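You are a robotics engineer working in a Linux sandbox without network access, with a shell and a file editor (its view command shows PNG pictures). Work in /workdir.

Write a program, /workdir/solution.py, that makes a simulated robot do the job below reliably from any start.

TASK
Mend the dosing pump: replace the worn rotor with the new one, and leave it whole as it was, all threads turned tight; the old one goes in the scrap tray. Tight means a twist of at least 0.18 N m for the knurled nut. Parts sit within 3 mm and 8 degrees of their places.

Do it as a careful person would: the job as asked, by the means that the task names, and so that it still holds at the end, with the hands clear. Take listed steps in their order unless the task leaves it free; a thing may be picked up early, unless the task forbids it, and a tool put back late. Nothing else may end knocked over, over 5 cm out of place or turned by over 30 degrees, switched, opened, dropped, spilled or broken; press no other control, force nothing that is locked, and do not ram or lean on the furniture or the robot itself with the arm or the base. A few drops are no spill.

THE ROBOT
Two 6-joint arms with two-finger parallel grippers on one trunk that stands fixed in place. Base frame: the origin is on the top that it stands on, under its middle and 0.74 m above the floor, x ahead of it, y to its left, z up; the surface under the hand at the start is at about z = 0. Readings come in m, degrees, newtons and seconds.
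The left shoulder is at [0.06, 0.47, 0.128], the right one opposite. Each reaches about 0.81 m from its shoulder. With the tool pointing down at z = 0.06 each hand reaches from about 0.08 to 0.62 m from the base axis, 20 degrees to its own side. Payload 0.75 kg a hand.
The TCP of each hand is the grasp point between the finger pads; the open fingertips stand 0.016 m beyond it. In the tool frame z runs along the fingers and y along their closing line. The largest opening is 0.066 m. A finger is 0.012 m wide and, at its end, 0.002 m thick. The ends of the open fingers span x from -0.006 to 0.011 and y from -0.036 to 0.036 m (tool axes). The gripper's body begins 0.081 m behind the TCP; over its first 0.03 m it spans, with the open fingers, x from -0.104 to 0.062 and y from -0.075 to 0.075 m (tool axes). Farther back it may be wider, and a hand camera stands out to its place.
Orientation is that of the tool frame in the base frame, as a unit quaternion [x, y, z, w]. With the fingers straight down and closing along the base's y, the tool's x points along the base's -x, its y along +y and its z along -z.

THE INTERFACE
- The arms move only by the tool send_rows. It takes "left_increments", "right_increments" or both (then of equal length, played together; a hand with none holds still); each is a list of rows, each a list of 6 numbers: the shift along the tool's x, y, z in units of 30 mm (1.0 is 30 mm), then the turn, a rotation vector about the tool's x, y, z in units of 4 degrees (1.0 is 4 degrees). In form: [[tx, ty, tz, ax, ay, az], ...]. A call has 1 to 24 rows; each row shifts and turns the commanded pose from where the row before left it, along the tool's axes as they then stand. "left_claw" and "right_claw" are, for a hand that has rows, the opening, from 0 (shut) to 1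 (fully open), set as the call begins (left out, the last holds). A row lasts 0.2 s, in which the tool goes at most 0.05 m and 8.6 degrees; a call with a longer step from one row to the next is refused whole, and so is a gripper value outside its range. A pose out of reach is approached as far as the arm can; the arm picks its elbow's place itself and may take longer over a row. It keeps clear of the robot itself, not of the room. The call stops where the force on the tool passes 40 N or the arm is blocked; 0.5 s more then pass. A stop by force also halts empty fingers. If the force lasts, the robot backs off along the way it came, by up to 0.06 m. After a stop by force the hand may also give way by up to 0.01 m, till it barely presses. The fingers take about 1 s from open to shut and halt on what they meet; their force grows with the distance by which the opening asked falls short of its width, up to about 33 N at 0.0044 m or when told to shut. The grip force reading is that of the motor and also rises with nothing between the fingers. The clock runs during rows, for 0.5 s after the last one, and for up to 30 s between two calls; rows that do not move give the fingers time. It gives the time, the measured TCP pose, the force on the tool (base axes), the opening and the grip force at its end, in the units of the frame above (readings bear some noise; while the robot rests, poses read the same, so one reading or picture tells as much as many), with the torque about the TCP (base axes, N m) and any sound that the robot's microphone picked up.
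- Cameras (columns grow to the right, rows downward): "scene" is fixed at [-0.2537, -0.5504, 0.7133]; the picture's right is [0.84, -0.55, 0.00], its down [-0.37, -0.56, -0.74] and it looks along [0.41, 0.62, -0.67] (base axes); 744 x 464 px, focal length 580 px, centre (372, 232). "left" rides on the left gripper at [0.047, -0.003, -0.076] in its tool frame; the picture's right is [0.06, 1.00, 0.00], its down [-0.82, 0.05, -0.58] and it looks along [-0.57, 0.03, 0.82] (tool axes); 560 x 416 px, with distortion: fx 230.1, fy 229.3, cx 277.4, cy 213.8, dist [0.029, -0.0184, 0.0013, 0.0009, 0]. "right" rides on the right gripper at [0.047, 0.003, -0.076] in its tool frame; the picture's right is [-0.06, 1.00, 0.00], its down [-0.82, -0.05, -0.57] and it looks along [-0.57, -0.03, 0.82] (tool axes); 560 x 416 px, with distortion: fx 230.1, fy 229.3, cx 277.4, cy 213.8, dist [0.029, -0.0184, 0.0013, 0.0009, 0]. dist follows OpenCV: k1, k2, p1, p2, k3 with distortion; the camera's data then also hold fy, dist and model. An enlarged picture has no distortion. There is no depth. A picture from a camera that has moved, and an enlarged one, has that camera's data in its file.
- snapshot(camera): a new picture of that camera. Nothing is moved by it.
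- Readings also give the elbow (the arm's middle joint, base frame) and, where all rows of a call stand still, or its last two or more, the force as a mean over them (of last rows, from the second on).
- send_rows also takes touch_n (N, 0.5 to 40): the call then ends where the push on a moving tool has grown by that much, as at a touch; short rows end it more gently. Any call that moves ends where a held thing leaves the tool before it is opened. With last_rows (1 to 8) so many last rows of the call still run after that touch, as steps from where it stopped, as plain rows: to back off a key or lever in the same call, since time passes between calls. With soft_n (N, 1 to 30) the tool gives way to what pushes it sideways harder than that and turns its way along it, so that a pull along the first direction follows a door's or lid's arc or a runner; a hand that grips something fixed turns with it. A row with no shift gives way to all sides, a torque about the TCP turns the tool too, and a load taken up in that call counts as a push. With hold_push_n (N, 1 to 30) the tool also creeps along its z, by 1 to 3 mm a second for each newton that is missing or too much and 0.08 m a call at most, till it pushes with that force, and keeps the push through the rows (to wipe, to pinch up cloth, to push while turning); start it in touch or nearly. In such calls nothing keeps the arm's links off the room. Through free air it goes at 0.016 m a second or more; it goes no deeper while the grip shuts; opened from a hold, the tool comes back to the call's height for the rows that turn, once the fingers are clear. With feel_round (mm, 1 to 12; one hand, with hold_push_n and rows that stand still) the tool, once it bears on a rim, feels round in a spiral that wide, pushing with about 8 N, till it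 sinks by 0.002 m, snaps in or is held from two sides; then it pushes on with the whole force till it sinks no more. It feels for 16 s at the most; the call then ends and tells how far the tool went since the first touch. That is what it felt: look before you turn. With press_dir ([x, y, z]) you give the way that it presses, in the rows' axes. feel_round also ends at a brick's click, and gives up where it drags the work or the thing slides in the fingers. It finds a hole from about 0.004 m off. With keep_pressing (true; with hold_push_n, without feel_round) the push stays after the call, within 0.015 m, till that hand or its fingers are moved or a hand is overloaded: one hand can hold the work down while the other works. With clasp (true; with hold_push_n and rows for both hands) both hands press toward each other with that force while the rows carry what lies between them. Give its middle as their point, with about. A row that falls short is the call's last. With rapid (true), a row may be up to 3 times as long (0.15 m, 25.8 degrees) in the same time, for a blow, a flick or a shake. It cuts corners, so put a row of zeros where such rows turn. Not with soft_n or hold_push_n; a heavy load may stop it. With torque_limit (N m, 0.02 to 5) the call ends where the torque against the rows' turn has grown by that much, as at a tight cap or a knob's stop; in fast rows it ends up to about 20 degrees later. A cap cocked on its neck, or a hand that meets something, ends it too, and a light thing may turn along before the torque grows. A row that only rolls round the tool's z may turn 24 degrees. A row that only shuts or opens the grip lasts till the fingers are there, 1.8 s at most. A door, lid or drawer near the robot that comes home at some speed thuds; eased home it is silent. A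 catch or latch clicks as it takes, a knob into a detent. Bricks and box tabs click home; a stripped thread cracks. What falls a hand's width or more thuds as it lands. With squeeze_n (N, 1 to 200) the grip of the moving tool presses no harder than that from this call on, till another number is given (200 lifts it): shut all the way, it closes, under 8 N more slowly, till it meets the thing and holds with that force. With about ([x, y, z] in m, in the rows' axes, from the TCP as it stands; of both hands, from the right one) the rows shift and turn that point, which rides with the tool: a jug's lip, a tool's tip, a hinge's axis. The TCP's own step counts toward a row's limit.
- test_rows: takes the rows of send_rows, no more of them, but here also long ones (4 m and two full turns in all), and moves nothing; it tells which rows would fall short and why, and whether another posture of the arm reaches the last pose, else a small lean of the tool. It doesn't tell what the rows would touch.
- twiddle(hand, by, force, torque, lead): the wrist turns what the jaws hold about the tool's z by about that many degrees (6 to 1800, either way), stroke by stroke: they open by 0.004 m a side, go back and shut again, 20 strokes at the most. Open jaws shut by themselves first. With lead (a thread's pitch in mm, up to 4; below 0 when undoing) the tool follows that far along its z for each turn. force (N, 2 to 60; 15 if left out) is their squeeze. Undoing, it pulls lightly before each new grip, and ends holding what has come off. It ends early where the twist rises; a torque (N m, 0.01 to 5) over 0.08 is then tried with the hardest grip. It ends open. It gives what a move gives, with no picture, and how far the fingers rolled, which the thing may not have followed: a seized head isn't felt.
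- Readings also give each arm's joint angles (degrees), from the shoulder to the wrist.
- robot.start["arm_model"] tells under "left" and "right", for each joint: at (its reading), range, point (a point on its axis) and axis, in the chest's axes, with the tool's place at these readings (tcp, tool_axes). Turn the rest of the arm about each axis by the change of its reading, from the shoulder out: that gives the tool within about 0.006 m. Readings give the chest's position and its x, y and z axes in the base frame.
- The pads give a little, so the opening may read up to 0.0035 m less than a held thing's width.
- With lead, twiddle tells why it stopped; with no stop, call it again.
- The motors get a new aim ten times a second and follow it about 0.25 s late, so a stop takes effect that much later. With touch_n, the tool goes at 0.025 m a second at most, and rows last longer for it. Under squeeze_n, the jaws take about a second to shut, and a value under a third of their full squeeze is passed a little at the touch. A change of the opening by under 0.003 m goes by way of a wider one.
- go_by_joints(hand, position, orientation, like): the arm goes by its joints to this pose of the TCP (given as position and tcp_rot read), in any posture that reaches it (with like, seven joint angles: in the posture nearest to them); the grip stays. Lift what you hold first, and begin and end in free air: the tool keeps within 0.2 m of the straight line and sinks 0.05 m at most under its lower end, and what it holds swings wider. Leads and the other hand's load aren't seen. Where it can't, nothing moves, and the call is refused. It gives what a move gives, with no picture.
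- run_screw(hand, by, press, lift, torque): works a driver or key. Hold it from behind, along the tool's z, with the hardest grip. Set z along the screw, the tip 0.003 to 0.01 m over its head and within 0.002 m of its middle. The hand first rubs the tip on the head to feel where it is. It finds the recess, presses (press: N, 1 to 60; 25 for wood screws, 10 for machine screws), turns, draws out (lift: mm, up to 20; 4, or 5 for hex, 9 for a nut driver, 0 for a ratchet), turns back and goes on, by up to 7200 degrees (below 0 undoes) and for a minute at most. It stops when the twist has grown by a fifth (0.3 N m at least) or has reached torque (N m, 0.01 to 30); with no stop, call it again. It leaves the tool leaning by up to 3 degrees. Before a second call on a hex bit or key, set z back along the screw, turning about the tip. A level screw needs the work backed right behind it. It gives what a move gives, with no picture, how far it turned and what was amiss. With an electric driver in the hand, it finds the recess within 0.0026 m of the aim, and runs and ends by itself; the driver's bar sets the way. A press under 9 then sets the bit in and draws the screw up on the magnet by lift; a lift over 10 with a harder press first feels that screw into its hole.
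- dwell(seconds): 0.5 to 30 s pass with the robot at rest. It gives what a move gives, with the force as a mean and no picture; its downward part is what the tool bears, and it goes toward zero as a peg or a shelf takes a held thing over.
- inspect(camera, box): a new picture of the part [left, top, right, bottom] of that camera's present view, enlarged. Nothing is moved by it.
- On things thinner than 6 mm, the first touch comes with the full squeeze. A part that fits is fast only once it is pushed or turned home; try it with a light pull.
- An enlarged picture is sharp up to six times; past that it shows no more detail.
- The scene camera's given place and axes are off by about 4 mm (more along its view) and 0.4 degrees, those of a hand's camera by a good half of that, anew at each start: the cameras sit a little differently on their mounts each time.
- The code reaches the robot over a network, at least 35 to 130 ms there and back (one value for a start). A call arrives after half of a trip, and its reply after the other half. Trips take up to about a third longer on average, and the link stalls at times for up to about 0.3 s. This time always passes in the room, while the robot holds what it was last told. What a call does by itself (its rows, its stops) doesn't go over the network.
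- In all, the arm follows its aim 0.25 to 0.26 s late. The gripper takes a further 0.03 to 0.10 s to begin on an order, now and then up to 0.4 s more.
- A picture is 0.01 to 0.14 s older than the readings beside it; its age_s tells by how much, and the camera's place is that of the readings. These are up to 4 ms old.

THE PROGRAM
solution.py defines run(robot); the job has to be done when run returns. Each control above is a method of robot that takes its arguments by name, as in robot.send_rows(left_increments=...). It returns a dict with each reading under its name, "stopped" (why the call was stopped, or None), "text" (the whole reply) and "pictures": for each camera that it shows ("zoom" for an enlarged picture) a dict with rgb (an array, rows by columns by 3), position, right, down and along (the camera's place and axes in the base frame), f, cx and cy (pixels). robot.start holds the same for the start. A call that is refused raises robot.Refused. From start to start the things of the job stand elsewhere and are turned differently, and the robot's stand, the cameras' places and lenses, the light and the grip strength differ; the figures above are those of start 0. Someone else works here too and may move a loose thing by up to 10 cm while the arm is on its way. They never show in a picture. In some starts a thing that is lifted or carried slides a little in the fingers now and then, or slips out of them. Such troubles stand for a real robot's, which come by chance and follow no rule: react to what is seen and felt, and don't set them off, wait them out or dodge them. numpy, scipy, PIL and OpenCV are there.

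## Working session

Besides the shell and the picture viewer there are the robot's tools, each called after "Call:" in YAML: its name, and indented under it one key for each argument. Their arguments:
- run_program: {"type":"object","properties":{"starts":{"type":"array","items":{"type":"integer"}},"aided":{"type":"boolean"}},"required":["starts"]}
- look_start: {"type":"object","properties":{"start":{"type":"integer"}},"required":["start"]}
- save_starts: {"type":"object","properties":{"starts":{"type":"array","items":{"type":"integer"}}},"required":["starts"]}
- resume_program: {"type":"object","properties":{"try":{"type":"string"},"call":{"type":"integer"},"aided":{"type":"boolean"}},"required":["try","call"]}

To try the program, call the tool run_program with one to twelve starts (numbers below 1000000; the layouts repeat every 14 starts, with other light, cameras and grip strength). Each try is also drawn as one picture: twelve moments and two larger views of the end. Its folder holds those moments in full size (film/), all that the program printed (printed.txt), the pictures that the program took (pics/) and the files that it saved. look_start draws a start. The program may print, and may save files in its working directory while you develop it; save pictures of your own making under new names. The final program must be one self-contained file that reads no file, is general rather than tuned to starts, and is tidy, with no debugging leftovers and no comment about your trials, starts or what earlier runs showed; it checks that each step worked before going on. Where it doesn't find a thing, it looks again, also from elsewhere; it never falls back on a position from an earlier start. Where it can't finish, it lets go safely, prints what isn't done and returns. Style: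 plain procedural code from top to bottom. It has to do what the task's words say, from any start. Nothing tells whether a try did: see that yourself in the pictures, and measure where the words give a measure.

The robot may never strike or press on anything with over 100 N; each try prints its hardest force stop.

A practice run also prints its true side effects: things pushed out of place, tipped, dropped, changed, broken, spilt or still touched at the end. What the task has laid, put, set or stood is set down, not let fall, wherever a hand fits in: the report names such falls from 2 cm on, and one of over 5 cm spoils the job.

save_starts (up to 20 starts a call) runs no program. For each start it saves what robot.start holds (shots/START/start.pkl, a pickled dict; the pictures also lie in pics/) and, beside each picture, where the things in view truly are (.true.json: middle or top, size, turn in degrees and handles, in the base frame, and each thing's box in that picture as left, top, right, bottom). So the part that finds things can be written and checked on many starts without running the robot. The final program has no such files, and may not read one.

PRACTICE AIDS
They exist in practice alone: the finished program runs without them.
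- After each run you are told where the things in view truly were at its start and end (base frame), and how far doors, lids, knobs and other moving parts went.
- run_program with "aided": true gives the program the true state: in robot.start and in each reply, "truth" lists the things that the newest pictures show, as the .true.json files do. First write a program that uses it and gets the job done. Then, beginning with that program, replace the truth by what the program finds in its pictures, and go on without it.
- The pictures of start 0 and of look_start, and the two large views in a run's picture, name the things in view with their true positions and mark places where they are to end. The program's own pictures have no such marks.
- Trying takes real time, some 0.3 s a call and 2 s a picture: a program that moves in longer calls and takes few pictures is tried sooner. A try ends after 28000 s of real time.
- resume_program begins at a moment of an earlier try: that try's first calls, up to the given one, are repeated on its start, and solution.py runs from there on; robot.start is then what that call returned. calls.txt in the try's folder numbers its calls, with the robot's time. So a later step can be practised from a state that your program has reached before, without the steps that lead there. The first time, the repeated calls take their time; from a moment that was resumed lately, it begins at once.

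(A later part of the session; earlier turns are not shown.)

```bash
cd /workdir; ls; ls dev; wc -l dev/p*.py; cat dev/build.sh
```

```text
__pycache__
dev
m.png
m1.png
m2.png
mont.py
pics
runs
shots
solution.py
start0
an1.py
an10.py
an11.py
an12.py
an2.py
an3.py
an4.py
an5.py
an6.py
an7.py
an8.py
an9.py
ba1.pkl
ba2.pkl
build.sh
dbg.py
e1.py
e2.py
e3.py
e4.py
geo.py
kv.py
lg.sh
lib.py
lib0.py
map.py
mock.py
o1.txt
o2.txt
o3.txt
o4.txt
o5.txt
old
old2
p1_geom.py
p2_vision.py
p3_arm.py
p4_find.py
p5_handle.py
p6_job.py
sub.py
t1.py
t10.py
t11.py
t12.py
t13.py
t14.py
t15.py
t16.py
t2.py
t3.py
t4.py
t5.py
t6.py
t7.py
t8.py
t9.py
tt.py
vis.py
x1.py
x10.py
x11.py
x12.py
x13.py
x14.py
x15.py
x16.py
x17.py
x18.py
x19.py
x2.py
x20.py
x3.py
x4.py
x5.py
x6.py
x7.py
x8.py
x9.py
xr.py
  311 dev/p1_geom.py
  207 dev/p2_vision.py
  264 dev/p3_arm.py
  267 dev/p4_find.py
  350 dev/p5_handle.py
  115 dev/p6_job.py
 1514 total
#!/bin/bash
cd /workdir/dev; cat p[0-9]_*.py "$@" > ../solution.py; python3 -m py_compile ../solution.py
```

```bash
cd /workdir/dev; cat p1.py p2.py
```

```text
cat: p1.py: No such file or directory
cat: p2.py: No such file or directory
```

```bash
cd /workdir/dev; cat p1_geom.py p2_vision.py
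```

```text
"""Mend the dosing pump: nuts off, cover off, swap the rotor, cover on, nuts tight.

Lengths are in mm. A pose is a 4 x 4 matrix in the base frame. Things are found by fitting
the edges of simple solid models to pictures. The pump, which stands level on the bench, also
serves to measure how far each hand truly lies from its readings.
"""
from types import SimpleNamespace as Record

import cv2
import numpy as np
from numpy.linalg import inv, norm
from scipy.spatial import ConvexHull
from scipy.spatial.transform import Rotation


class Trouble(Exception):
    """A step that could not be done."""


# ---------------------------------------------------------------- poses

def twist(v):
    """Pose from a shift and a rotation vector."""
    pose = np.eye(4)
    pose[:3, :3] = cv2.Rodrigues(np.array(v[3:], float))[0]
    pose[:3, 3] = v[:3]
    return pose


def untwist(pose):
    return np.r_[pose[:3, 3], Rotation.from_matrix(pose[:3, :3]).as_rotvec()]


def at(x=0, y=0, z=0, yaw=0):
    return twist([x, y, z, 0, 0, np.radians(yaw)])


def tipped(about_x=0, about_y=0):
    return twist([0, 0, 0, np.radians(about_x), np.radians(about_y), 0])


def from_axes(position, axes):
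    return twist(np.r_[position, Rotation.from_matrix(np.transpose(axes)).as_rotvec()])


def apply(pose, points):
    return points @ pose[:3, :3].T + pose[:3, 3]


def yaw_of(pose):
    return np.degrees(np.arctan2(-pose[0, 1], pose[1, 1]))


def tilt_of(pose):
    return np.degrees(np.arccos(np.clip(pose[2, 2], -1, 1)))


def levelled(pose, z=None):
    return at(*pose[:2, 3], pose[2, 3] if z is None else z, yaw_of(pose))


def gap(a, b):
    """Level distance between two poses."""
    return norm(a[:2, 3] - b[:2, 3])


DOWN = tipped(about_y=180)


# ---------------------------------------------------------------- models

def lathe(profile, x=0, y=0, sides=32):
    """Corners of a round solid with this (radius, height) profile."""
    a = np.arange(sides) * 2 * np.pi / sides
    return np.vstack([np.c_[x + r * np.cos(a), y + r * np.sin(a), np.full(sides, z)] for r, z in profile])


def prism(plan, heights):
    return np.vstack([np.c_[plan, np.full(len(plan), z)] for z in heights])


def block(half_x, half_y, heights, corner=0):
    """Corners of a box, with its upright edges rounded by `corner`."""
    angles = np.radians(np.add.outer([0, 90, 180, 270], [1, 30, 60, 89] if corner else [45]).ravel())
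    way = np.c_[np.cos(angles), np.sin(angles)]
    return prism(np.sign(way) * [half_x - corner, half_y - corner] + corner * way, heights)


def filled(low, high, step):
    """Points that fill a box."""
    sides = [np.linspace(a, b, int((b - a) / step + 1.5)) for a, b in zip(low, high)]
    return np.stack(np.meshgrid(*sides), -1).reshape(-1, 3)


def grid(reach, step):
    return filled([-reach, -reach, 0], [reach, reach, 0], step)


def planes_of(solids):
    return [np.unique(ConvexHull(points).equations.round(4), axis=0) for points in solids]


def placed(solids, pose):
    return [planes @ inv(pose) for planes in solids]


def room(solids, points):
    """How far each point at least stays from the solids; below 0 inside one."""
    return np.min([(points @ planes[:, :3].T + planes[:, 3]).max(1) for planes in solids], axis=0)


def model(solids=(), glass=(), loops=(), hiders=()):
    """Edge model of convex parts. Glass hides nothing, hiders show no edge, loops are bare edges."""
    ends, normals = [], []
    for points in [*solids, *glass]:
        hull = ConvexHull(points)
        face, k = np.nonzero(hull.neighbors > np.arange(len(hull.neighbors))[:, None])
        pair = hull.equations[np.c_[face, hull.neighbors[face, k]], :3]
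        bent = (pair[:, 0] * pair[:, 1]).sum(1) < 0.9995
        ends.append(points[np.c_[hull.simplices[face, (k + 1) % 3], hull.simplices[face, (k + 2) % 3]]][bent])
        normals.append(pair[bent])
    for points in loops:
        ends.append(np.stack([points, np.roll(points, -1, 0)], 1)[:len(points) if len(points) > 2 else 1])
        normals.append(np.zeros_like(ends[-1]))
    return Record(ends=np.vstack(ends), normals=np.vstack(normals), opaque=planes_of([*solids, *hiders]),
                  bulk=planes_of([*solids, *glass, *hiders]), corners=np.vstack([*solids, *glass, *loops, *hiders]))


def pump_model():
    body = [block(52.15 + r, 42.15 + r, [z], r) for r, z in ((3.75, 4), (3.75, 62), (3.25, 63.9), (1.9, 65.3), (0.2, 65.8))]
    solids = [np.vstack(body), lathe([(36.85, 66), (36.85, 84)], sides=48)]
    loops = [block(85, 60, [4]), lathe([(31, 84)], sides=48)]
    for side in (-1, 1):
        solids.append(lathe([(8.9, 66), (8.9, 84)], x=side * 46))
        solids.append(lathe([(3, 84), (3, 99), (1.8, 100)], x=side * 46, sides=20))
        for profile in ([(5.75, 20), (5.75, 45.9)], [(4, 45.9), (4, 53.5), (3.2, 59)]):
            solids.append(apply(at(side * 20, 0, 75.5) @ tipped(about_x=90), lathe(profile, sides=24)))
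        loops += [lathe([(3.2, 5.5)], side * 73.2, y, 16) for y in (-47, 47)]
    return model(solids, loops=loops, hiders=[block(84.5, 59.5, [0, 3.5])])


def rotor_model():
    corner = np.array([[19.6, 4], [18.9, 5.75], [17.3, 6.5], [8.1, 8]])
    plate = np.vstack([corner * signs for signs in ([1, 1], [-1, 1], [-1, -1], [1, -1])])
    handle = np.vstack([block(10.55, 5.7, [15.8, 30.7]), block(9.95, 5.1, [31.3])])
    rollers = [lathe([(5.8, 2), (5.8, 13.8)], x, sides=24) for x in (-16, 16)]
    return model([block(8.1, 8.1, [0, 15.85]), prism(plate, [0, 2]), prism(plate, [13.8, 15.8]), handle, *rollers])


def nut_model():
    rims = [lathe([(r, z)], sides=24) for r, z in ((13, 20), (13, 30), (11.55, 31.5))]
    for rim in rims:
        rim[1::2, :2] *= 1 - 1 / rim[0, 0]
    return model([lathe([(6.9, 0), (6.9, 16)])], loops=[*rims, lathe([(4.3, 0)], sides=16)],
                 hiders=[lathe([(6.8, 16.1), (11.9, 20.1), (11.9, 30), (10.45, 31.4)], sides=24)])


def cover_model():
    return model(glass=[block(57, 38, [0, 4]), lathe([(19.85, 4.5), (19.85, 19.5)])],
                 loops=[lathe([(3.55, 2.4)], x, sides=16) for x in (-46, 46)])


def tray_model(half, height):
    wall = block(3, half - 3, [0, height]) + [half - 3.5, 0, 0]
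    return model(loops=[block(half, half, [z], 10) for z in (0.5, height)],
                 hiders=[apply(at(yaw=yaw), wall) for yaw in (0, 90, 180, 270)])


def leaflet_model():
    return model([np.array([[x, y, z] for x in (-210, 210) for y, z in ((-96.5, 0), (96.5, 0), (52, 265))])])


def finger_corners(opening, back, margin=0):
    """Both fingers in the tool frame, from their tips to `back` mm behind the tips."""
    tip = np.array([[-1, 0, 15.5], [8.8, 0, 15.5], [8.8, 1.5, 15.5], [-1, 1.5, 15.5]])
    flare = np.array([[-0.344, 0.089, -1], [0.21, 0.089, -1], [0.21, 0.403, -1], [-0.344, 0.403, -1]])
    tip = tip + margin * np.array([[-1, -1, 1], [1, -1, 1], [1, 1, 1], [-1, 1, 1]])
    corners = np.vstack([tip, tip + back * flare]) + [0, opening / 2, 0]
    return [corners, corners * [1, -1, 1]]


def own_solids(opening):
    """What of its own gripper a hand's camera sees: the fingers and their carriers."""
    carrier = block(26, 28, [-78, -42]) + [0, opening / 2 + 42, 0]
    return planes_of([*finger_corners(opening, 75, 1), carrier, carrier * [1, -1, 1]])


GRIPPER_BODY = [filled([-28, -75, -115], [28, 75, -80], 15), filled([-106, -28, -160], [62, 28, -80], 18),
                filled([-35, -35, -240], [35, 35, -160], 24)]
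TRUNK = planes_of([lathe([(51, 0), (51, 62), (36, 105)], sides=12),
                   apply(at(30) @ tipped(about_y=-18), lathe([(17, 60), (20, 800)], sides=8))])
TRUNK_FOOT = model([lathe([(50, 0), (50, 42)], sides=48)], hiders=[lathe([(45, 42), (48, 58), (30, 95)], sides=12)])
ARM_FOOT = lathe([(110, 0), (110, 15), (60, 110)], sides=12)

STUD_X, STUD_TOP, SHAFT_TOP = 46, 100, 80
ROTOR_SEAT, COVER_SEAT, NUT_SEAT, NUT_FREE, PITCH = 66, 84, 88, 94, 1
TRAY_FLOOR = 4


# ---------------------------------------------------------------- the things of the job

def like(*colour):
    """A tint that answers to this colour, however bright."""
    hue = np.diff(np.log(colour))
    return lambda logs: 2.5 * np.exp(-4 * ((np.diff(logs) - hue) ** 2).sum(-1) / (hue ** 2).sum())


def dark(logs):
    return -1.7 * logs.mean(-1)


def bright(logs):
    return 2.5 * logs.mean(-1)


def bluish(logs):
    return 6 * (logs[..., 2] - logs[..., 0])


def box_probes(half_x, half_y, z, inset, outset, pose=at()):
    """Pairs of points just inside and just outside a level rectangle."""
    shares = (-0.8, -0.3, 0.3, 0.8)
    return [apply(pose, np.array([point for side in (-1, 1) for share in shares for point in (
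        (side * (half_x + by), share * half_y, z), (share * half_x, side * (half_y + by), z))])) for by in (-inset, outset)]


def knob_probes(z, *places):
    return [np.vstack([lathe([(radius, z)], x, sides=10) for x in places]) for radius in (9, 21)]


def upright_grip(height, yaw, opening, width, rank=0):
    """A way to hold a standing part from above: the opening to come with, and the width when held."""
    return Record(pose=at(z=height, yaw=yaw) @ DOWN, open=opening, width=width, rank=rank, lean=0)


def leaning_grips(height, leans, opening, width):
    """Ways to hold a part with the fingertips across its x axis, leaning about that axis."""
    return [Record(pose=at(z=height, yaw=90) @ tipped(about_y=side * lean) @ DOWN @ at(x=-3.5, z=-12),
                   open=opening, width=width, rank=3, lean=lean) for lean in leans for side in (-1, 1)]


def endwise_grips(length, tilt):
    """Ways to hold a part that lies at this tilt by its two ends, which sets it level."""
    return [Record(pose=at(z=length / 2) @ tipped(about_x=-tilt) @ at(yaw=yaw) @ DOWN @ at(x=-3.5, z=-12),
                   open=length + 18, width=length, rank=4, lean=tilt) for yaw in (0, 180)]


def thing(name, shape, tint, probes, step, symmetry, turns, enough=0.45, grips=(), seat=None, on=None, rests=(0,)):
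    """A thing of the job. Its pose is given on the pump or hand that it is `on`, else in the base frame.

    It is sought every `step` mm and over `symmetry` degrees for a place where its tint is stronger at
    the inner probes than at the outer ones. There, its edges are fitted from each of `turns` on.
    `rests` are the tilts at which it comes to rest: standing, lying and upside down.
    """
    return Record(name=name, shape=shape, tint=tint, probes=probes, step=step, symmetry=symmetry, turns=sorted(turns, key=abs),
                  enough=enough, grips=grips, seat=seat, on=on, pose=None if on is None else seat, lost=False,
                  round=symmetry < 90, rests=rests)


def list_things(cell):
    near = (-6, -3, 0, 3, 6)
    cell.pump = thing('pump', pump_model(), dark, knob_probes(NUT_SEAT + 26, -STUD_X, STUD_X), 4, 180,
                      np.add.outer([0, 180], near).ravel(), 0.36)
    face = at(0, -22.25, 132.5) @ tipped(about_x=60.7)
    cell.leaflet = thing('leaflet', leaflet_model(), bright, box_probes(210, 152, 0, 12, 14, face), 12, 360, near, 0.6)
    cell.scrap = thing('scrap tray', tray_model(74.5, 29), like(210, 72, 68), box_probes(75, 75, 15, 14, 18), 8, 90, near)
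    cell.spares = thing('spares tray', tray_model(99.5, 13), like(235, 195, 62), box_probes(100, 100, 7, 12, 14), 8, 90, near)
    rotor = dict(shape=rotor_model(), probes=box_probes(16, 6, 18, 4, 14), step=4, symmetry=180, turns=(-14, -7, 0, 7, 14),
                 enough=0.4, seat=at(z=ROTOR_SEAT), rests=(0, 90, 180),
                 grips=[upright_grip(34, 0, 30, 11), upright_grip(37, 90, 38, 20.5, 1),
                        *leaning_grips(25, (55, 90), 38, 20.5), *leaning_grips(8, (125, 140, 180), 58, 43)])
    cell.new = thing('new rotor', tint=like(70, 115, 205), **rotor)
    cell.worn = thing('worn rotor', tint=like(150, 115, 80), on=cell.pump, **rotor)
    cell.cover = thing('cover', cover_model(), bluish, box_probes(57, 38, 3, 6, 6), 4, 360, near, 0.36,
                       [upright_grip(22, yaw, 56, 39, rank) for yaw, rank in zip(range(0, 360, 45), (1, 3, 0, 3) * 2)],
                       at(z=COVER_SEAT), cell.pump)
    grips = [upright_grip(28, 0, 40, 25), *leaning_grips(26, (35, 55, 75), 42, 25), *leaning_grips(8, (125, 140, 180), 38, 13),
             *endwise_grips(31.5, 73)]
    cell.nuts = [thing('nut', nut_model(), dark, knob_probes(26, 0), 4, 30, range(-15, 15, 4), 0.42, grips,
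                       at(x, 0, NUT_FREE), cell.pump, (0, 73, 180)) for x in (STUD_X, -STUD_X)]
    for nut in cell.nuts:
        nut.pose = levelled(nut.seat, NUT_SEAT)
    cell.parts = [cell.new, cell.worn, cell.cover, *cell.nuts]
    cell.things = [cell.pump, cell.leaflet, cell.scrap, cell.spares, *cell.parts]


def resting(part, tilt):
    """The pose of a part that touches the ground at this tilt, with its middle over the origin."""
    corners = apply(tipped(about_x=tilt), part.shape.corners)
    return at(0, -(corners[:, 1].min() + corners[:, 1].max()) / 2, -corners[:, 2].min()) @ tipped(about_x=tilt)


def toppled(part):
    """The tilt at which a part rests, or would if it were let go."""
    return min(part.rests, key=lambda rest: abs(rest - tilt_of(pose_of(part))))


def pose_of(thing):
    return thing.pose if thing.on is None else thing.on.pose @ thing.pose


def set_pose(thing, pose, on):
    thing.on, thing.pose = on, pose if on is None else inv(on.pose) @ pose


def corners_of(thing):
    return apply(pose_of(thing), thing.shape.corners)


def known(cell, but=()):
    return [t for t in cell.things if (t.on or t).pose is not None and all(t is not other for other in but)]


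# ---------------------------------------------------------------- seeing

def prepared(shot, pose):
    """A picture with its camera's pose and its edge maps."""
    rgb = shot['rgb'].astype(np.float32)
    fine = np.sqrt(cv2.GaussianBlur(rgb, (0, 0), 0.9) + 4)
    rough = cv2.GaussianBlur(fine, (0, 0), 1.2)
    gx, gy = cv2.Sobel(rough, -1, 1, 0) / 8, cv2.Sobel(rough, -1, 0, 1) / 8
    strength = (gx * gx + gy * gy).sum(2) + 0.09 ** 2
    grain = np.dstack([(gx * gx - gy * gy).sum(2) / strength, 2 * (gx * gy).sum(2) / strength])
    return Record(rgb=rgb, pose=pose, f=shot['f'], centre=np.array([shot['cx'], shot['cy']]) - 0.5,
                  size=np.array(rgb.shape[1::-1]), hiders=[], grain=cv2.GaussianBlur(grain, (0, 0), 1),
                  gx=cv2.Sobel(fine, -1, 1, 0) / 8, gy=cv2.Sobel(fine, -1, 0, 1) / 8)


def pixels(pic, points):
    seen = apply(inv(pic.pose), points)
    return seen[..., :2] / np.maximum(seen[..., 2:], 1) * pic.f + pic.centre


def on_level(pic, uv, z):
    """Where the rays through these pixels meet the level z."""
    rays = np.c_[(uv - pic.centre) / pic.f, np.ones(len(uv))] @ pic.pose[:3, :3].T
    return pic.pose[:3, 3] + rays * ((z - pic.pose[2, 3]) / np.minimum(rays[:, 2:], -1e-3))


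def sample(image, uv, beyond=0):
    return cv2.remap(image, uv.astype(np.float32), None, cv2.INTER_LINEAR, borderValue=beyond)


def hidden(solids, eye, points):
    """Which points have one of the solids between them and the eye."""
    points = points + 0.5 * (eye - points) / norm(eye - points, axis=1, keepdims=True)
    covered = np.zeros(len(points), bool)
    for planes in solids:
        start = points @ planes[:, :3].T + planes[:, 3] + 0.1
        slope = planes[:, :3] @ eye + planes[:, 3] + 0.1 - start
        crossing = -start / np.where(np.abs(slope) < 1e-9, 1e-9, slope)
        enter = np.where(slope < 0, crossing, 0).max(1).clip(0, None)
        covered |= enter < np.where(slope >= 0, crossing, 1).min(1).clip(None, 1)
    return covered


def outline(pic, shape, pose, step=4):
    """Points on a model's edges that should show in the picture, their normals in it, and their share of all."""
    eye = pic.pose[:3, 3]
    facing = np.einsum('ijk,ik->ij', shape.normals, apply(inv(pose), eye) - shape.ends[:, 0]) >= 0
    sharp = (shape.normals[:, 0] * shape.normals[:, 1]).sum(1) < 0.6
    ends = apply(pose, shape.ends[(facing[:, 0] != facing[:, 1]) | (facing.all(1) & sharp)])
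    along = np.diff(pixels(pic, ends), axis=1)[:, 0]
    length = norm(along, axis=1).clip(1e-6, 2000)
    marks = np.arange(step / 2, length.sum(), step)
    k = np.searchsorted(np.cumsum(length), marks)
    points = ends[k, 1] + (ends[k, 0] - ends[k, 1]) * ((np.cumsum(length)[k] - marks) / length[k])[:, None]
    uv = pixels(pic, points)
    bare = ~hidden(placed(shape.opaque, pose), eye, points)
    shown = bare & ((uv > 3) & (uv < pic.size - 4)).all(1)
    shown[shown] = ~hidden(pic.hiders, eye, points[shown])
    along = along[k[shown]]
    return points[shown], along[:, ::-1] * [-1, 1] / norm(along, axis=1, keepdims=True), shown.sum() / max(bare.sum(), 1)


def nearest_edges(pic, uv, normals, reach):
    """Offset along each normal to the likeliest edge, and how clear that edge is (0 to 1)."""
    steps = np.arange(-reach, reach + 0.01, 0.5)
    n = normals[:, None]
    t = n[..., ::-1] * [1, -1]
    lines = [uv[:, None] + n * steps[:, None] + t * aside for aside in (-1.5, 0, 1.5)]
    gx, gy = (sum(sample(g, line) for line in lines) / 3 for g in (pic.gx, pic.gy))
    edge = (norm(gx * n[..., :1] + gy * n[..., 1:], axis=2) - 1.5 * norm(gx * t[..., :1] + gy * t[..., 1:], axis=2))
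    before, here, after = edge[:, :-2], edge[:, 1:-1], edge[:, 2:]
    peak = np.where((here >= before) & (here > after), here.clip(0), 0)
    best = (peak / (peak + 0.3) * np.exp(-1.4 * (steps[1:-1] / reach) ** 2)).argmax(1)
    k = np.arange(len(uv)), best
    between = (before[k] - after[k]) / np.minimum(before[k] - 2 * here[k] + after[k], -1e-6)
    return steps[best + 1] + 0.25 * between.clip(-1, 1), peak[k] ** 2 / (peak[k] ** 2 + 0.01)


def spread(shift, lift, tilt, yaw, pose=at()):
    """Covariance of a pose in its own axes, from mm and degrees along and about level and upright axes."""
    axes = np.kron(np.eye(2), pose[:3, :3])
    return axes.T @ np.diag(np.r_[shift, shift, lift, np.radians([tilt, tilt, yaw])] ** 2) @ axes


def fit(pic, shape, guess, doubt, start=None):
    """Refine a pose till the model's edges lie on the picture's. The score is the share of them that do."""
    pose, prior = guess if start is None else start, inv(doubt)
    for reach in (8, 6, 4, 3, 2, 2):
        points, normals, share = outline(pic, shape, pose)
        if len(points) < 25:
            return Record(pose=guess, guess=guess, doubt=doubt, score=0, share=0)
        offset, clear = nearest_edges(pic, pixels(pic, points), normals, reach)
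        seen = apply(inv(pic.pose), points)
        pull = np.c_[normals, -(normals * seen[:, :2]).sum(1) / seen[:, 2]] * (pic.f / seen[:, 2:])
        pull = pull @ (inv(pic.pose) @ pose)[:3, :3]
        slope = np.c_[pull, np.cross(apply(inv(pose), points), pull)]
        step, away = np.zeros(6), untwist(inv(guess) @ pose)
        for _ in range(6):
            weight = clear / (1 + ((offset - slope @ step) / (0.25 * reach)) ** 2) ** 2 / 4
            certainty = slope.T @ (slope * weight[:, None]) + prior
            step = np.linalg.solve(certainty, slope.T @ (weight * offset) - prior @ away)
        pose = pose @ twist(step)
    return Record(pose=pose, guess=guess, doubt=inv(certainty), share=share,
                  score=np.mean(clear * (np.abs(offset - slope @ step) < 1)))


def best_shift(pic, shape, guess, shifts):
    """How well a model's edges agree with the picture at the best of these shifts (in base axes), and that pose."""
    points, normals, _ = outline(pic, shape, guess, 7)
    if len(points) < 12:
        return -1, guess
    wanted = np.c_[normals[:, 0] ** 2 - normals[:, 1] ** 2, 2 * normals[:, 0] * normals[:, 1]]
    scores = np.einsum('ijk,jk->i', sample(pic.grain, pixels(pic, points + shifts[:, None])), wanted) / len(points)
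    return scores.max(), at(*shifts[scores.argmax()]) @ guess


def slide(pic, shape, guesses, shifts, keep):
    tries = sorted((best_shift(pic, shape, guess, shifts) for guess in guesses), key=lambda t: -t[0])
    return [pose for _, pose in tries[:keep]]


def varied(pic, shape, pose, change):
    """A changed pose whose middle stays on the same line of sight."""
    changed = pose @ twist(change)
    was, now = (apply(p, shape.corners.mean(0)) - pic.pose[:3, 3] for p in (pose, changed))
    return at(*was * (norm(now) / norm(was)) - now) @ changed


def merit(found):
    return found.score * min(found.share / 0.3, 1)


def search(pic, shape, guesses, reach, doubt, keep=3):
    """Best fit from several guesses, each of which may be off by `reach` mm on the level and as `doubt` tells."""
    space = surroundings(shape, guesses[0], reach)
    pic = Record(**{**vars(pic), 'hiders': [planes for planes in pic.hiders if hidden([planes], pic.pose[:3, 3], space).any()]})
    step = 2.5 * norm(guesses[0][:3, 3] - pic.pose[:3, 3]) / pic.f
    starts = [guesses[0]] + slide(pic, shape, guesses, grid(reach, max(step, reach / 35)), keep)
    best = max((fit(pic, shape, pose, doubt) for pose in starts), key=merit)
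    for changes in np.random.default_rng(0).multivariate_normal(np.zeros(6), doubt, (2, 20), check_valid='ignore'):
        if 0.15 < best.score < 0.78:
            starts = slide(pic, shape, [varied(pic, shape, best.pose, c) for c in changes], grid(5 * step, 0.7 * step), 2)
            best = max([best] + [fit(pic, shape, best.guess, doubt, pose) for pose in starts], key=merit)
    return best


def surroundings(shape, pose, reach):
    """Points that fill the space in and round a model."""
    low, high = shape.corners.min(0) - [reach, reach, 0], shape.corners.max(0) + [reach, reach, 0]
    return apply(pose, filled(low, high, max(high - low) / 14))


def tint_map(pic, thing):
    """How strongly each pixel has the thing's tint; no number where the thing would be hidden."""
    tint = cv2.GaussianBlur(thing.tint(np.log(pic.rgb + 8)).astype(np.float32), (0, 0), 1)
    uv = np.dstack(np.meshgrid(*[np.arange(1.5, n, 4) for n in pic.size]))
    behind = hidden(pic.hiders, pic.pose[:3, 3], on_level(pic, uv.reshape(-1, 2), thing.probes[0][:, 2].mean() + 2))
    tint[cv2.resize(behind.reshape(uv.shape[:2]).astype(np.uint8), tint.shape[::-1]) > 0] = np.nan
    return tint


def contrast(pic, tint, thing, spots, yaw):
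    """For the thing at each spot, by how much the tint at each inner probe passes that at the outer one."""
    inside, outside = (sample(tint, pixels(pic, apply(at(yaw=yaw), p) + spots[:, None]), np.nan) for p in thing.probes)
    return np.tanh(inside - outside)


def has_tint(pic, tint, thing, pose):
    """Whether the tint is stronger within the outline of the thing at this pose than round it."""
    hull = cv2.convexHull(pixels(pic, apply(pose, thing.shape.corners)).clip(-9999, 9999).astype(np.int32))
    within = cv2.fillConvexPoly(np.zeros(tint.shape, np.uint8), hull, 1)
    width = 2 * int(np.sqrt(within.sum()) / 6) + 5
    inner, outer = (tint[(mask > 0) & np.isfinite(tint)] for mask in (within, cv2.dilate(within, np.ones((width, width))) - within))
    return min(len(inner), len(outer)) > 9 and np.percentile(inner, 70) - np.median(outer) > 0.25


def peaks(scored, apart, count):
    """The best of these (score, pose) pairs, leaving out those within `apart` mm of a better one's place and turn."""
    kept = []
    for score, pose in sorted(scored, key=lambda t: -t[0]):
        if len(kept) < count and all(gap(pose, p) > apart or abs(pose[:2, 0] @ p[:2, 0]) < 0.94 for _, p in kept):
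            kept.append((score, pose))
    return kept


def likely_places(pic, tint, thing, middle, reach):
    """Up to four places round `middle` where the picture shows the thing's tint and edges in the thing's form."""
    spots, scored = middle + grid(reach, max(thing.step, reach / 88)), []
    turn = np.degrees(thing.step / norm(thing.probes[0][:, :2], axis=1).max())
    for yaw in np.arange(0, thing.symmetry, turn):
        score = np.nan_to_num(contrast(pic, tint, thing, spots, yaw)).mean(1)
        image = score.reshape(round(len(spots) ** 0.5), -1).astype(np.float32)
        tops = np.nonzero((image == cv2.dilate(image, np.ones((7, 7)))).ravel() & (score > 0.2))[0]
        scored += [(score[k], at(*spots[k], yaw)) for k in tops[np.argsort(-score[tops])[:40]]]
    ranked = []
    for score, pose in peaks(scored, 4 * thing.step, 100):
        agreement, pose = max((best_shift(pic, thing.shape, pose @ at(yaw=k * turn), grid(2.5 * thing.step, thing.step / 3))
                               for k in (0, -0.5, 0.5, -1, 1)), key=lambda t: t[0])
        ranked.append((score + 2 * max(agreement, 0), pose))
    ranked = peaks(ranked, 5 * thing.step, 4)
    return [pose for score, pose in ranked if score > 0.7 * ranked[0][0]]


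def camera_pose(shot):
    return from_axes(np.array(shot['position']) * 1000, [shot['right'], shot['down'], shot['along']])
```

```bash
cd /workdir/dev; cat p3_arm.py
```

```text
# ---------------------------------------------------------------- the arms

JOINTS = [0, 1, 3, 4, 5, 6]
DEAD_BAND = np.radians([0.18, 0.85, 0.3, 0.12, 0.22, 0.18])
FULL_OPENING, FULL_SQUEEZE, LIGHT_SQUEEZE = 66, 200, 14
WRIST_RANGE = 145


def new_hand(cell, name):
    """A hand's state. Its error is six joint offsets and a shift; its pose is where the tool truly is."""
    start = cell.robot.start
    arm, chest = start['arm_model'][name], np.array(start['chest position'])
    axes = np.array(arm['axis'])[JOINTS]
    hand = Record(cell=cell, name=name, zero=np.radians(arm['at'])[JOINTS], limits=np.radians(arm['range'])[JOINTS],
                  points=(np.array(arm['point'])[JOINTS] + chest) * 1000, axes=axes / norm(axes, axis=1, keepdims=True),
                  tool=from_axes((arm['tcp'] + chest) * 1000, arm['tool_axes']),
                  error=np.zeros(9), doubt=np.diag(np.r_[np.radians([3] * 6), 8, 8, 8] ** 2),
                  measured_at=None, part=None, grip=None)
    note(hand, start)
    hand.aim = hand.q
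    hand.foot = at(*hand.points[0, :2])
    hand.parking = choose_parking(hand)
    hand.lens = prepared(start['pictures'][name], None)
    hand.mount = inv(hand.pose) @ camera_pose(start['pictures'][name])
    return hand


def forward(hand, q):
    """Tool pose, Jacobian and the joints' places at these joint angles."""
    pose, axes, points = np.eye(4), [], []
    for axis, point, angle in zip(hand.axes, hand.points, q - hand.zero):
        axes.append(pose[:3, :3] @ axis)
        points.append(apply(pose, point))
        link = twist(np.r_[point, axis * angle])
        link[:3, 3] -= link[:3, :3] @ point
        pose = pose @ link
    pose = pose @ hand.tool
    return pose, np.vstack([np.cross(axes, pose[:3, 3] - np.array(points)).T, np.transpose(axes)]), points


def solve(hand, pose, q):
    """Joint angles near q for this pose, or None."""
    scale = np.r_[[1 / 300] * 3, 1, 1, 1]
    for _ in range(25):
        here, slope, _ = forward(hand, q)
        miss = np.r_[pose[:3, 3] - here[:3, 3], untwist(pose @ inv(here))[3:]] * scale
        if norm(miss) < 1e-5:
            return q
        step = np.linalg.lstsq(slope * scale[:, None], miss, rcond=1e-4)[0]
        q = q + step * min(1, 0.4 / np.abs(step).max())
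    return None


def note(hand, reply):
    """Take over the readings of a reply."""
    pose = twist(np.r_[np.array(reply[hand.name + '_position']) * 1000,
                       Rotation.from_quat(reply[hand.name + '_tcp_rot']).as_rotvec()])
    q = np.radians(reply[hand.name + '_joint angles'])[JOINTS]
    finer = solve(hand, pose, q)
    hand.q = q if finer is None else finer
    hand.pose = tool_pose(hand, hand.q)
    hand.opening = reply[hand.name + '_opening'] * 1000
    hand.twist = reply[hand.name + '_moment'][2]


def tool_pose(hand, q):
    """Where the tool truly is at these readings."""
    return at(*hand.error[6:]) @ forward(hand, q + hand.error[:6])[0]


def bearing(hand, pose):
    """The direction from an arm's foot to a pose; at this yaw, the wrist is in the middle of its range."""
    return np.degrees(np.arctan2(*(pose[:2, 3] - hand.foot[:2, 3])[::-1]))


def posture(hand, pose, near=None):
    """The readings at which the tool truly has this pose, or None if it is out of reach."""
    if near is None:
        way = bearing(hand, pose)
        turns = np.array([way - bearing(hand, hand.tool), (yaw_of(pose) - way + 180) % 360 - 180]) * np.sign(hand.axes[[0, 5], 2])
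        near = np.radians([np.degrees(hand.zero[0]) + turns[0], 15, 85, 0, 80, turns[1]])
    q = solve(hand, at(*-hand.error[6:]) @ pose, near + hand.error[:6])
    if q is None:
        return None
    q = (q - hand.error[:6] + np.pi) % (2 * np.pi) - np.pi
    spare = np.radians([3, 3, 12, 3, 3, 3])
    return q if (q > hand.limits[:, 0] + spare).all() and (q < hand.limits[:, 1] - spare).all() else None


def send(hand, rows, **options):
    """Play rows and tell whether they were stopped. Raises Trouble if the held part has left the fingers."""
    reply = hand.cell.robot.send_rows(**{hand.name + '_increments': np.array(rows, float).tolist()}, **options)
    note(hand, reply)
    if reply['stopped']:
        hand.aim = hand.q
    if hand.part is not None and hand.opening < 0.5 * hand.grip.width:
        part = let_go(hand)
        part.lost = True
        raise Trouble(f'the {part.name} has left the fingers')
    return bool(reply['stopped'])


def let_go(hand, on=None):
    part, hand.part = hand.part, None
    set_pose(part, pose_of(part), on)
    return part


def rows_between(hand, aims):
    poses = [forward(hand, q)[0] for q in aims]
    return [untwist(inv(a) @ b) / np.r_[[30] * 3, [np.radians(4)] * 3] for a, b in zip(poses, poses[1:])]


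def drive(hand, path, **options):
    """Play a list of joint readings, and tell whether it was stopped.

    Friction holds each joint anywhere within a dead band round its aim. So each aim leads by that
    band, on the side that the joint moves to.
    """
    for first in range(0, len(path), 24):
        was, slack = hand.q, np.clip(hand.aim - hand.q, -DEAD_BAND, DEAD_BAND)
        aims = [was + slack]
        for q in path[first:first + 24]:
            slack = np.where(np.abs(q - was) > np.radians(0.04), DEAD_BAND * np.sign(q - was), slack)
            aims.append(q + slack)
            was = q
        if send(hand, rows_between(hand, aims), **options):
            return True
        hand.aim = hand.q + np.clip(aims[-1] - hand.q, -DEAD_BAND, DEAD_BAND)
    return False


def line(hand, start, goal, step):
    """Joint readings along a straight line from the readings `start` to the goal, or None."""
    end = posture(hand, goal)
    if end is None:
        return None
    poses = [tool_pose(hand, q) for q in np.linspace(start, end, 9)]
    origin, turn = poses[0][:3, 3], 8 * max(norm(untwist(inv(a) @ b)[3:]) for a, b in zip(poses, poses[1:]))
    count = int(max(norm(goal[:3, 3] - origin) / step, np.degrees(turn) / 5.5, np.degrees(np.abs(end - start).max()) / 7)) + 1
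    path = []
    for share in np.arange(1, count + 1) / count:
        near = start + share * (end - start)
        pose = tool_pose(hand, near)
        pose[:3, 3] = origin + share * (goal[:3, 3] - origin)
        q = posture(hand, pose, near)
        path.append(near if q is None else q)
    return path


def move(hand, goal, step=22, **options):
    """Go straight to the goal in rows of `step` mm, and tell whether the hand was stopped."""
    path = line(hand, hand.q, goal, step)
    if path is None:
        raise Trouble(f'a pose is out of the reach of the {hand.name} hand')
    return drive(hand, path, **options)


def settle(hand, goal, within=0.8, tries=4):
    """Nudge the tool till it stands at the goal."""
    for _ in range(tries):
        miss = untwist(inv(goal) @ hand.pose)
        if norm(miss[:2]) < within and abs(miss[2]) < 1 + within and np.degrees(norm(miss[3:])) < 0.4 + within:
            return
        move(hand, goal, step=8)


def set_claw(hand, width, squeeze=FULL_SQUEEZE, then=()):
    """Set the fingers, with the aim back where the hand stands lest the joints creep on; then play more rows."""
    rows = rows_between(hand, [hand.aim, hand.q]) + [[0] * 6] * (2 if width and len(then) else 4) + list(then)
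    hand.aim = hand.q
    return send(hand, rows, squeeze_n=squeeze, **{hand.name + '_claw': float(min(width / FULL_OPENING, 1))})


def wrist_angle(hand):
    """The wrist's roll in degrees, clockwise as seen from above."""
    return -np.degrees(hand.q[5]) * np.sign(hand.axes[5, 2])


def roll(hand, degrees, width=None, squeeze=FULL_SQUEEZE):
    """Turn the wrist alone, after setting the fingers if a width is given. Gives how far it turned."""
    before, count = wrist_angle(hand), int(abs(degrees) / 22) + 1
    rows = [[0, 0, 0, 0, 0, degrees / count / 4]] * count
    send(hand, rows) if width is None else set_claw(hand, width, squeeze, rows)
    hand.aim = np.r_[hand.aim[:5], hand.q[5]]
    return wrist_angle(hand) - before


def arm_solids(hand):
    """Rough solids round an arm as it stands."""
    ball = lathe([(30, -40), (50, 0), (30, 40)], sides=8)
    joints = forward(hand, hand.q + hand.error[:6])[2]
    links = [np.vstack([joints[a] + ball, joints[b] + ball]) for a, b in ((1, 2), (2, 4))]
    return planes_of(links + [apply(hand.pose, part) for part in GRIPPER_BODY + finger_corners(hand.opening, 75, 5)])


def fixed_solids(cell):
    return TRUNK + planes_of([apply(hand.foot, ARM_FOOT) for hand in cell.hands])


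# ---------------------------------------------------------------- getting about

def obstacles(cell, but=()):
    return fixed_solids(cell) + [s for t in known(cell, but) for s in placed(t.shape.bulk, pose_of(t))]


def clearance(solids, tool, opening, margin, load=None):
    """The room to spare round a gripper at this pose, if it and its load are to keep `margin`."""
    slim = [side for back in range(0, 90, 6) for side in finger_corners(opening, back)]
    if load is not None:
        slim.append(apply(load.pose, surroundings(load.shape, at(), 0)))
    body = apply(tool, np.vstack(GRIPPER_BODY))
    return min(room(solids, np.vstack([apply(tool, np.vstack(slim)), body])).min(), body[:, 2].min() - 8) - margin


def raised(pose, z):
    return at(z=max(z - pose[2, 3], 0)) @ pose


def outward(hand, pose, by):
    """A pose shifted away from an arm's foot."""
    return at(*apply(at(yaw=bearing(hand, pose)), np.array([by, 0, 0]))) @ pose


def above(hand, pose, z):
    """A pose raised to the height z, and drawn back as far as the arm's reach asks."""
    poses = [outward(hand, raised(pose, z), -back) for back in (0, 10, 25, 45)]
    return next((p for p in poses if z > pose[2, 3] and posture(hand, p) is not None), poses[0])


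def choose_parking(hand):
    """A resting pose at which the arm hides little of the bench from the scene camera."""
    bench, eye = filled([-100, -350, 0], [350, 350, 0], 40), hand.cell.scene.pose[:3, 3]
    costs = []
    for reach, outward in ((220, 0), (260, 25), (300, 50)):
        pose = hand.foot @ at(yaw=outward * np.sign(hand.foot[1, 3])) @ at(reach, 0, 300) @ DOWN
        arm = Record(**{**vars(hand), 'q': posture(hand, pose), 'pose': pose})
        costs.append((hidden(arm_solids(arm), eye, bench).mean() + outward / 1000, pose))
    return min(costs, key=lambda cost: cost[0])[1]


def travel(hand, goal):
    """Go up, across and down to the goal, by the lowest way that is clear. The other hand makes way first."""
    for other in hand.cell.hands:
        if other is not hand and gap(other.pose, other.parking) > 80 and gap(goal, hand.parking) > 80:
            travel(other, other.parking)
    solids, routes = obstacles(hand.cell, [hand.part]), []
    for z in (60, 85, 110, 135, 150, 165, 200, 250, 300):
        up, over = above(hand, hand.pose, z), above(hand, goal, z)
        start = posture(hand, up, hand.q) if z > hand.pose[2, 3] else hand.q
        path = None if start is None else line(hand, start, over, 20)
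        if path is not None:
            spare = min(clearance(solids, tool_pose(hand, q), hand.opening, 12, hand.part) for q in path)
            routes.append((round(spare), up, over))
            if spare > 0:
                break
    if not routes:
        raise Trouble(f'a pose is out of the reach of the {hand.name} hand')
    _, up, over = max(routes, key=lambda route: route[0])
    for pose, step in ((up, 12), (over, 22), (goal, 12)):
        if norm(untwist(inv(pose) @ hand.pose) * [1, 1, 1, 57, 57, 57]) > 4 and move(hand, pose, step):
            raise Trouble(f'the {hand.name} hand was stopped on its way')
```

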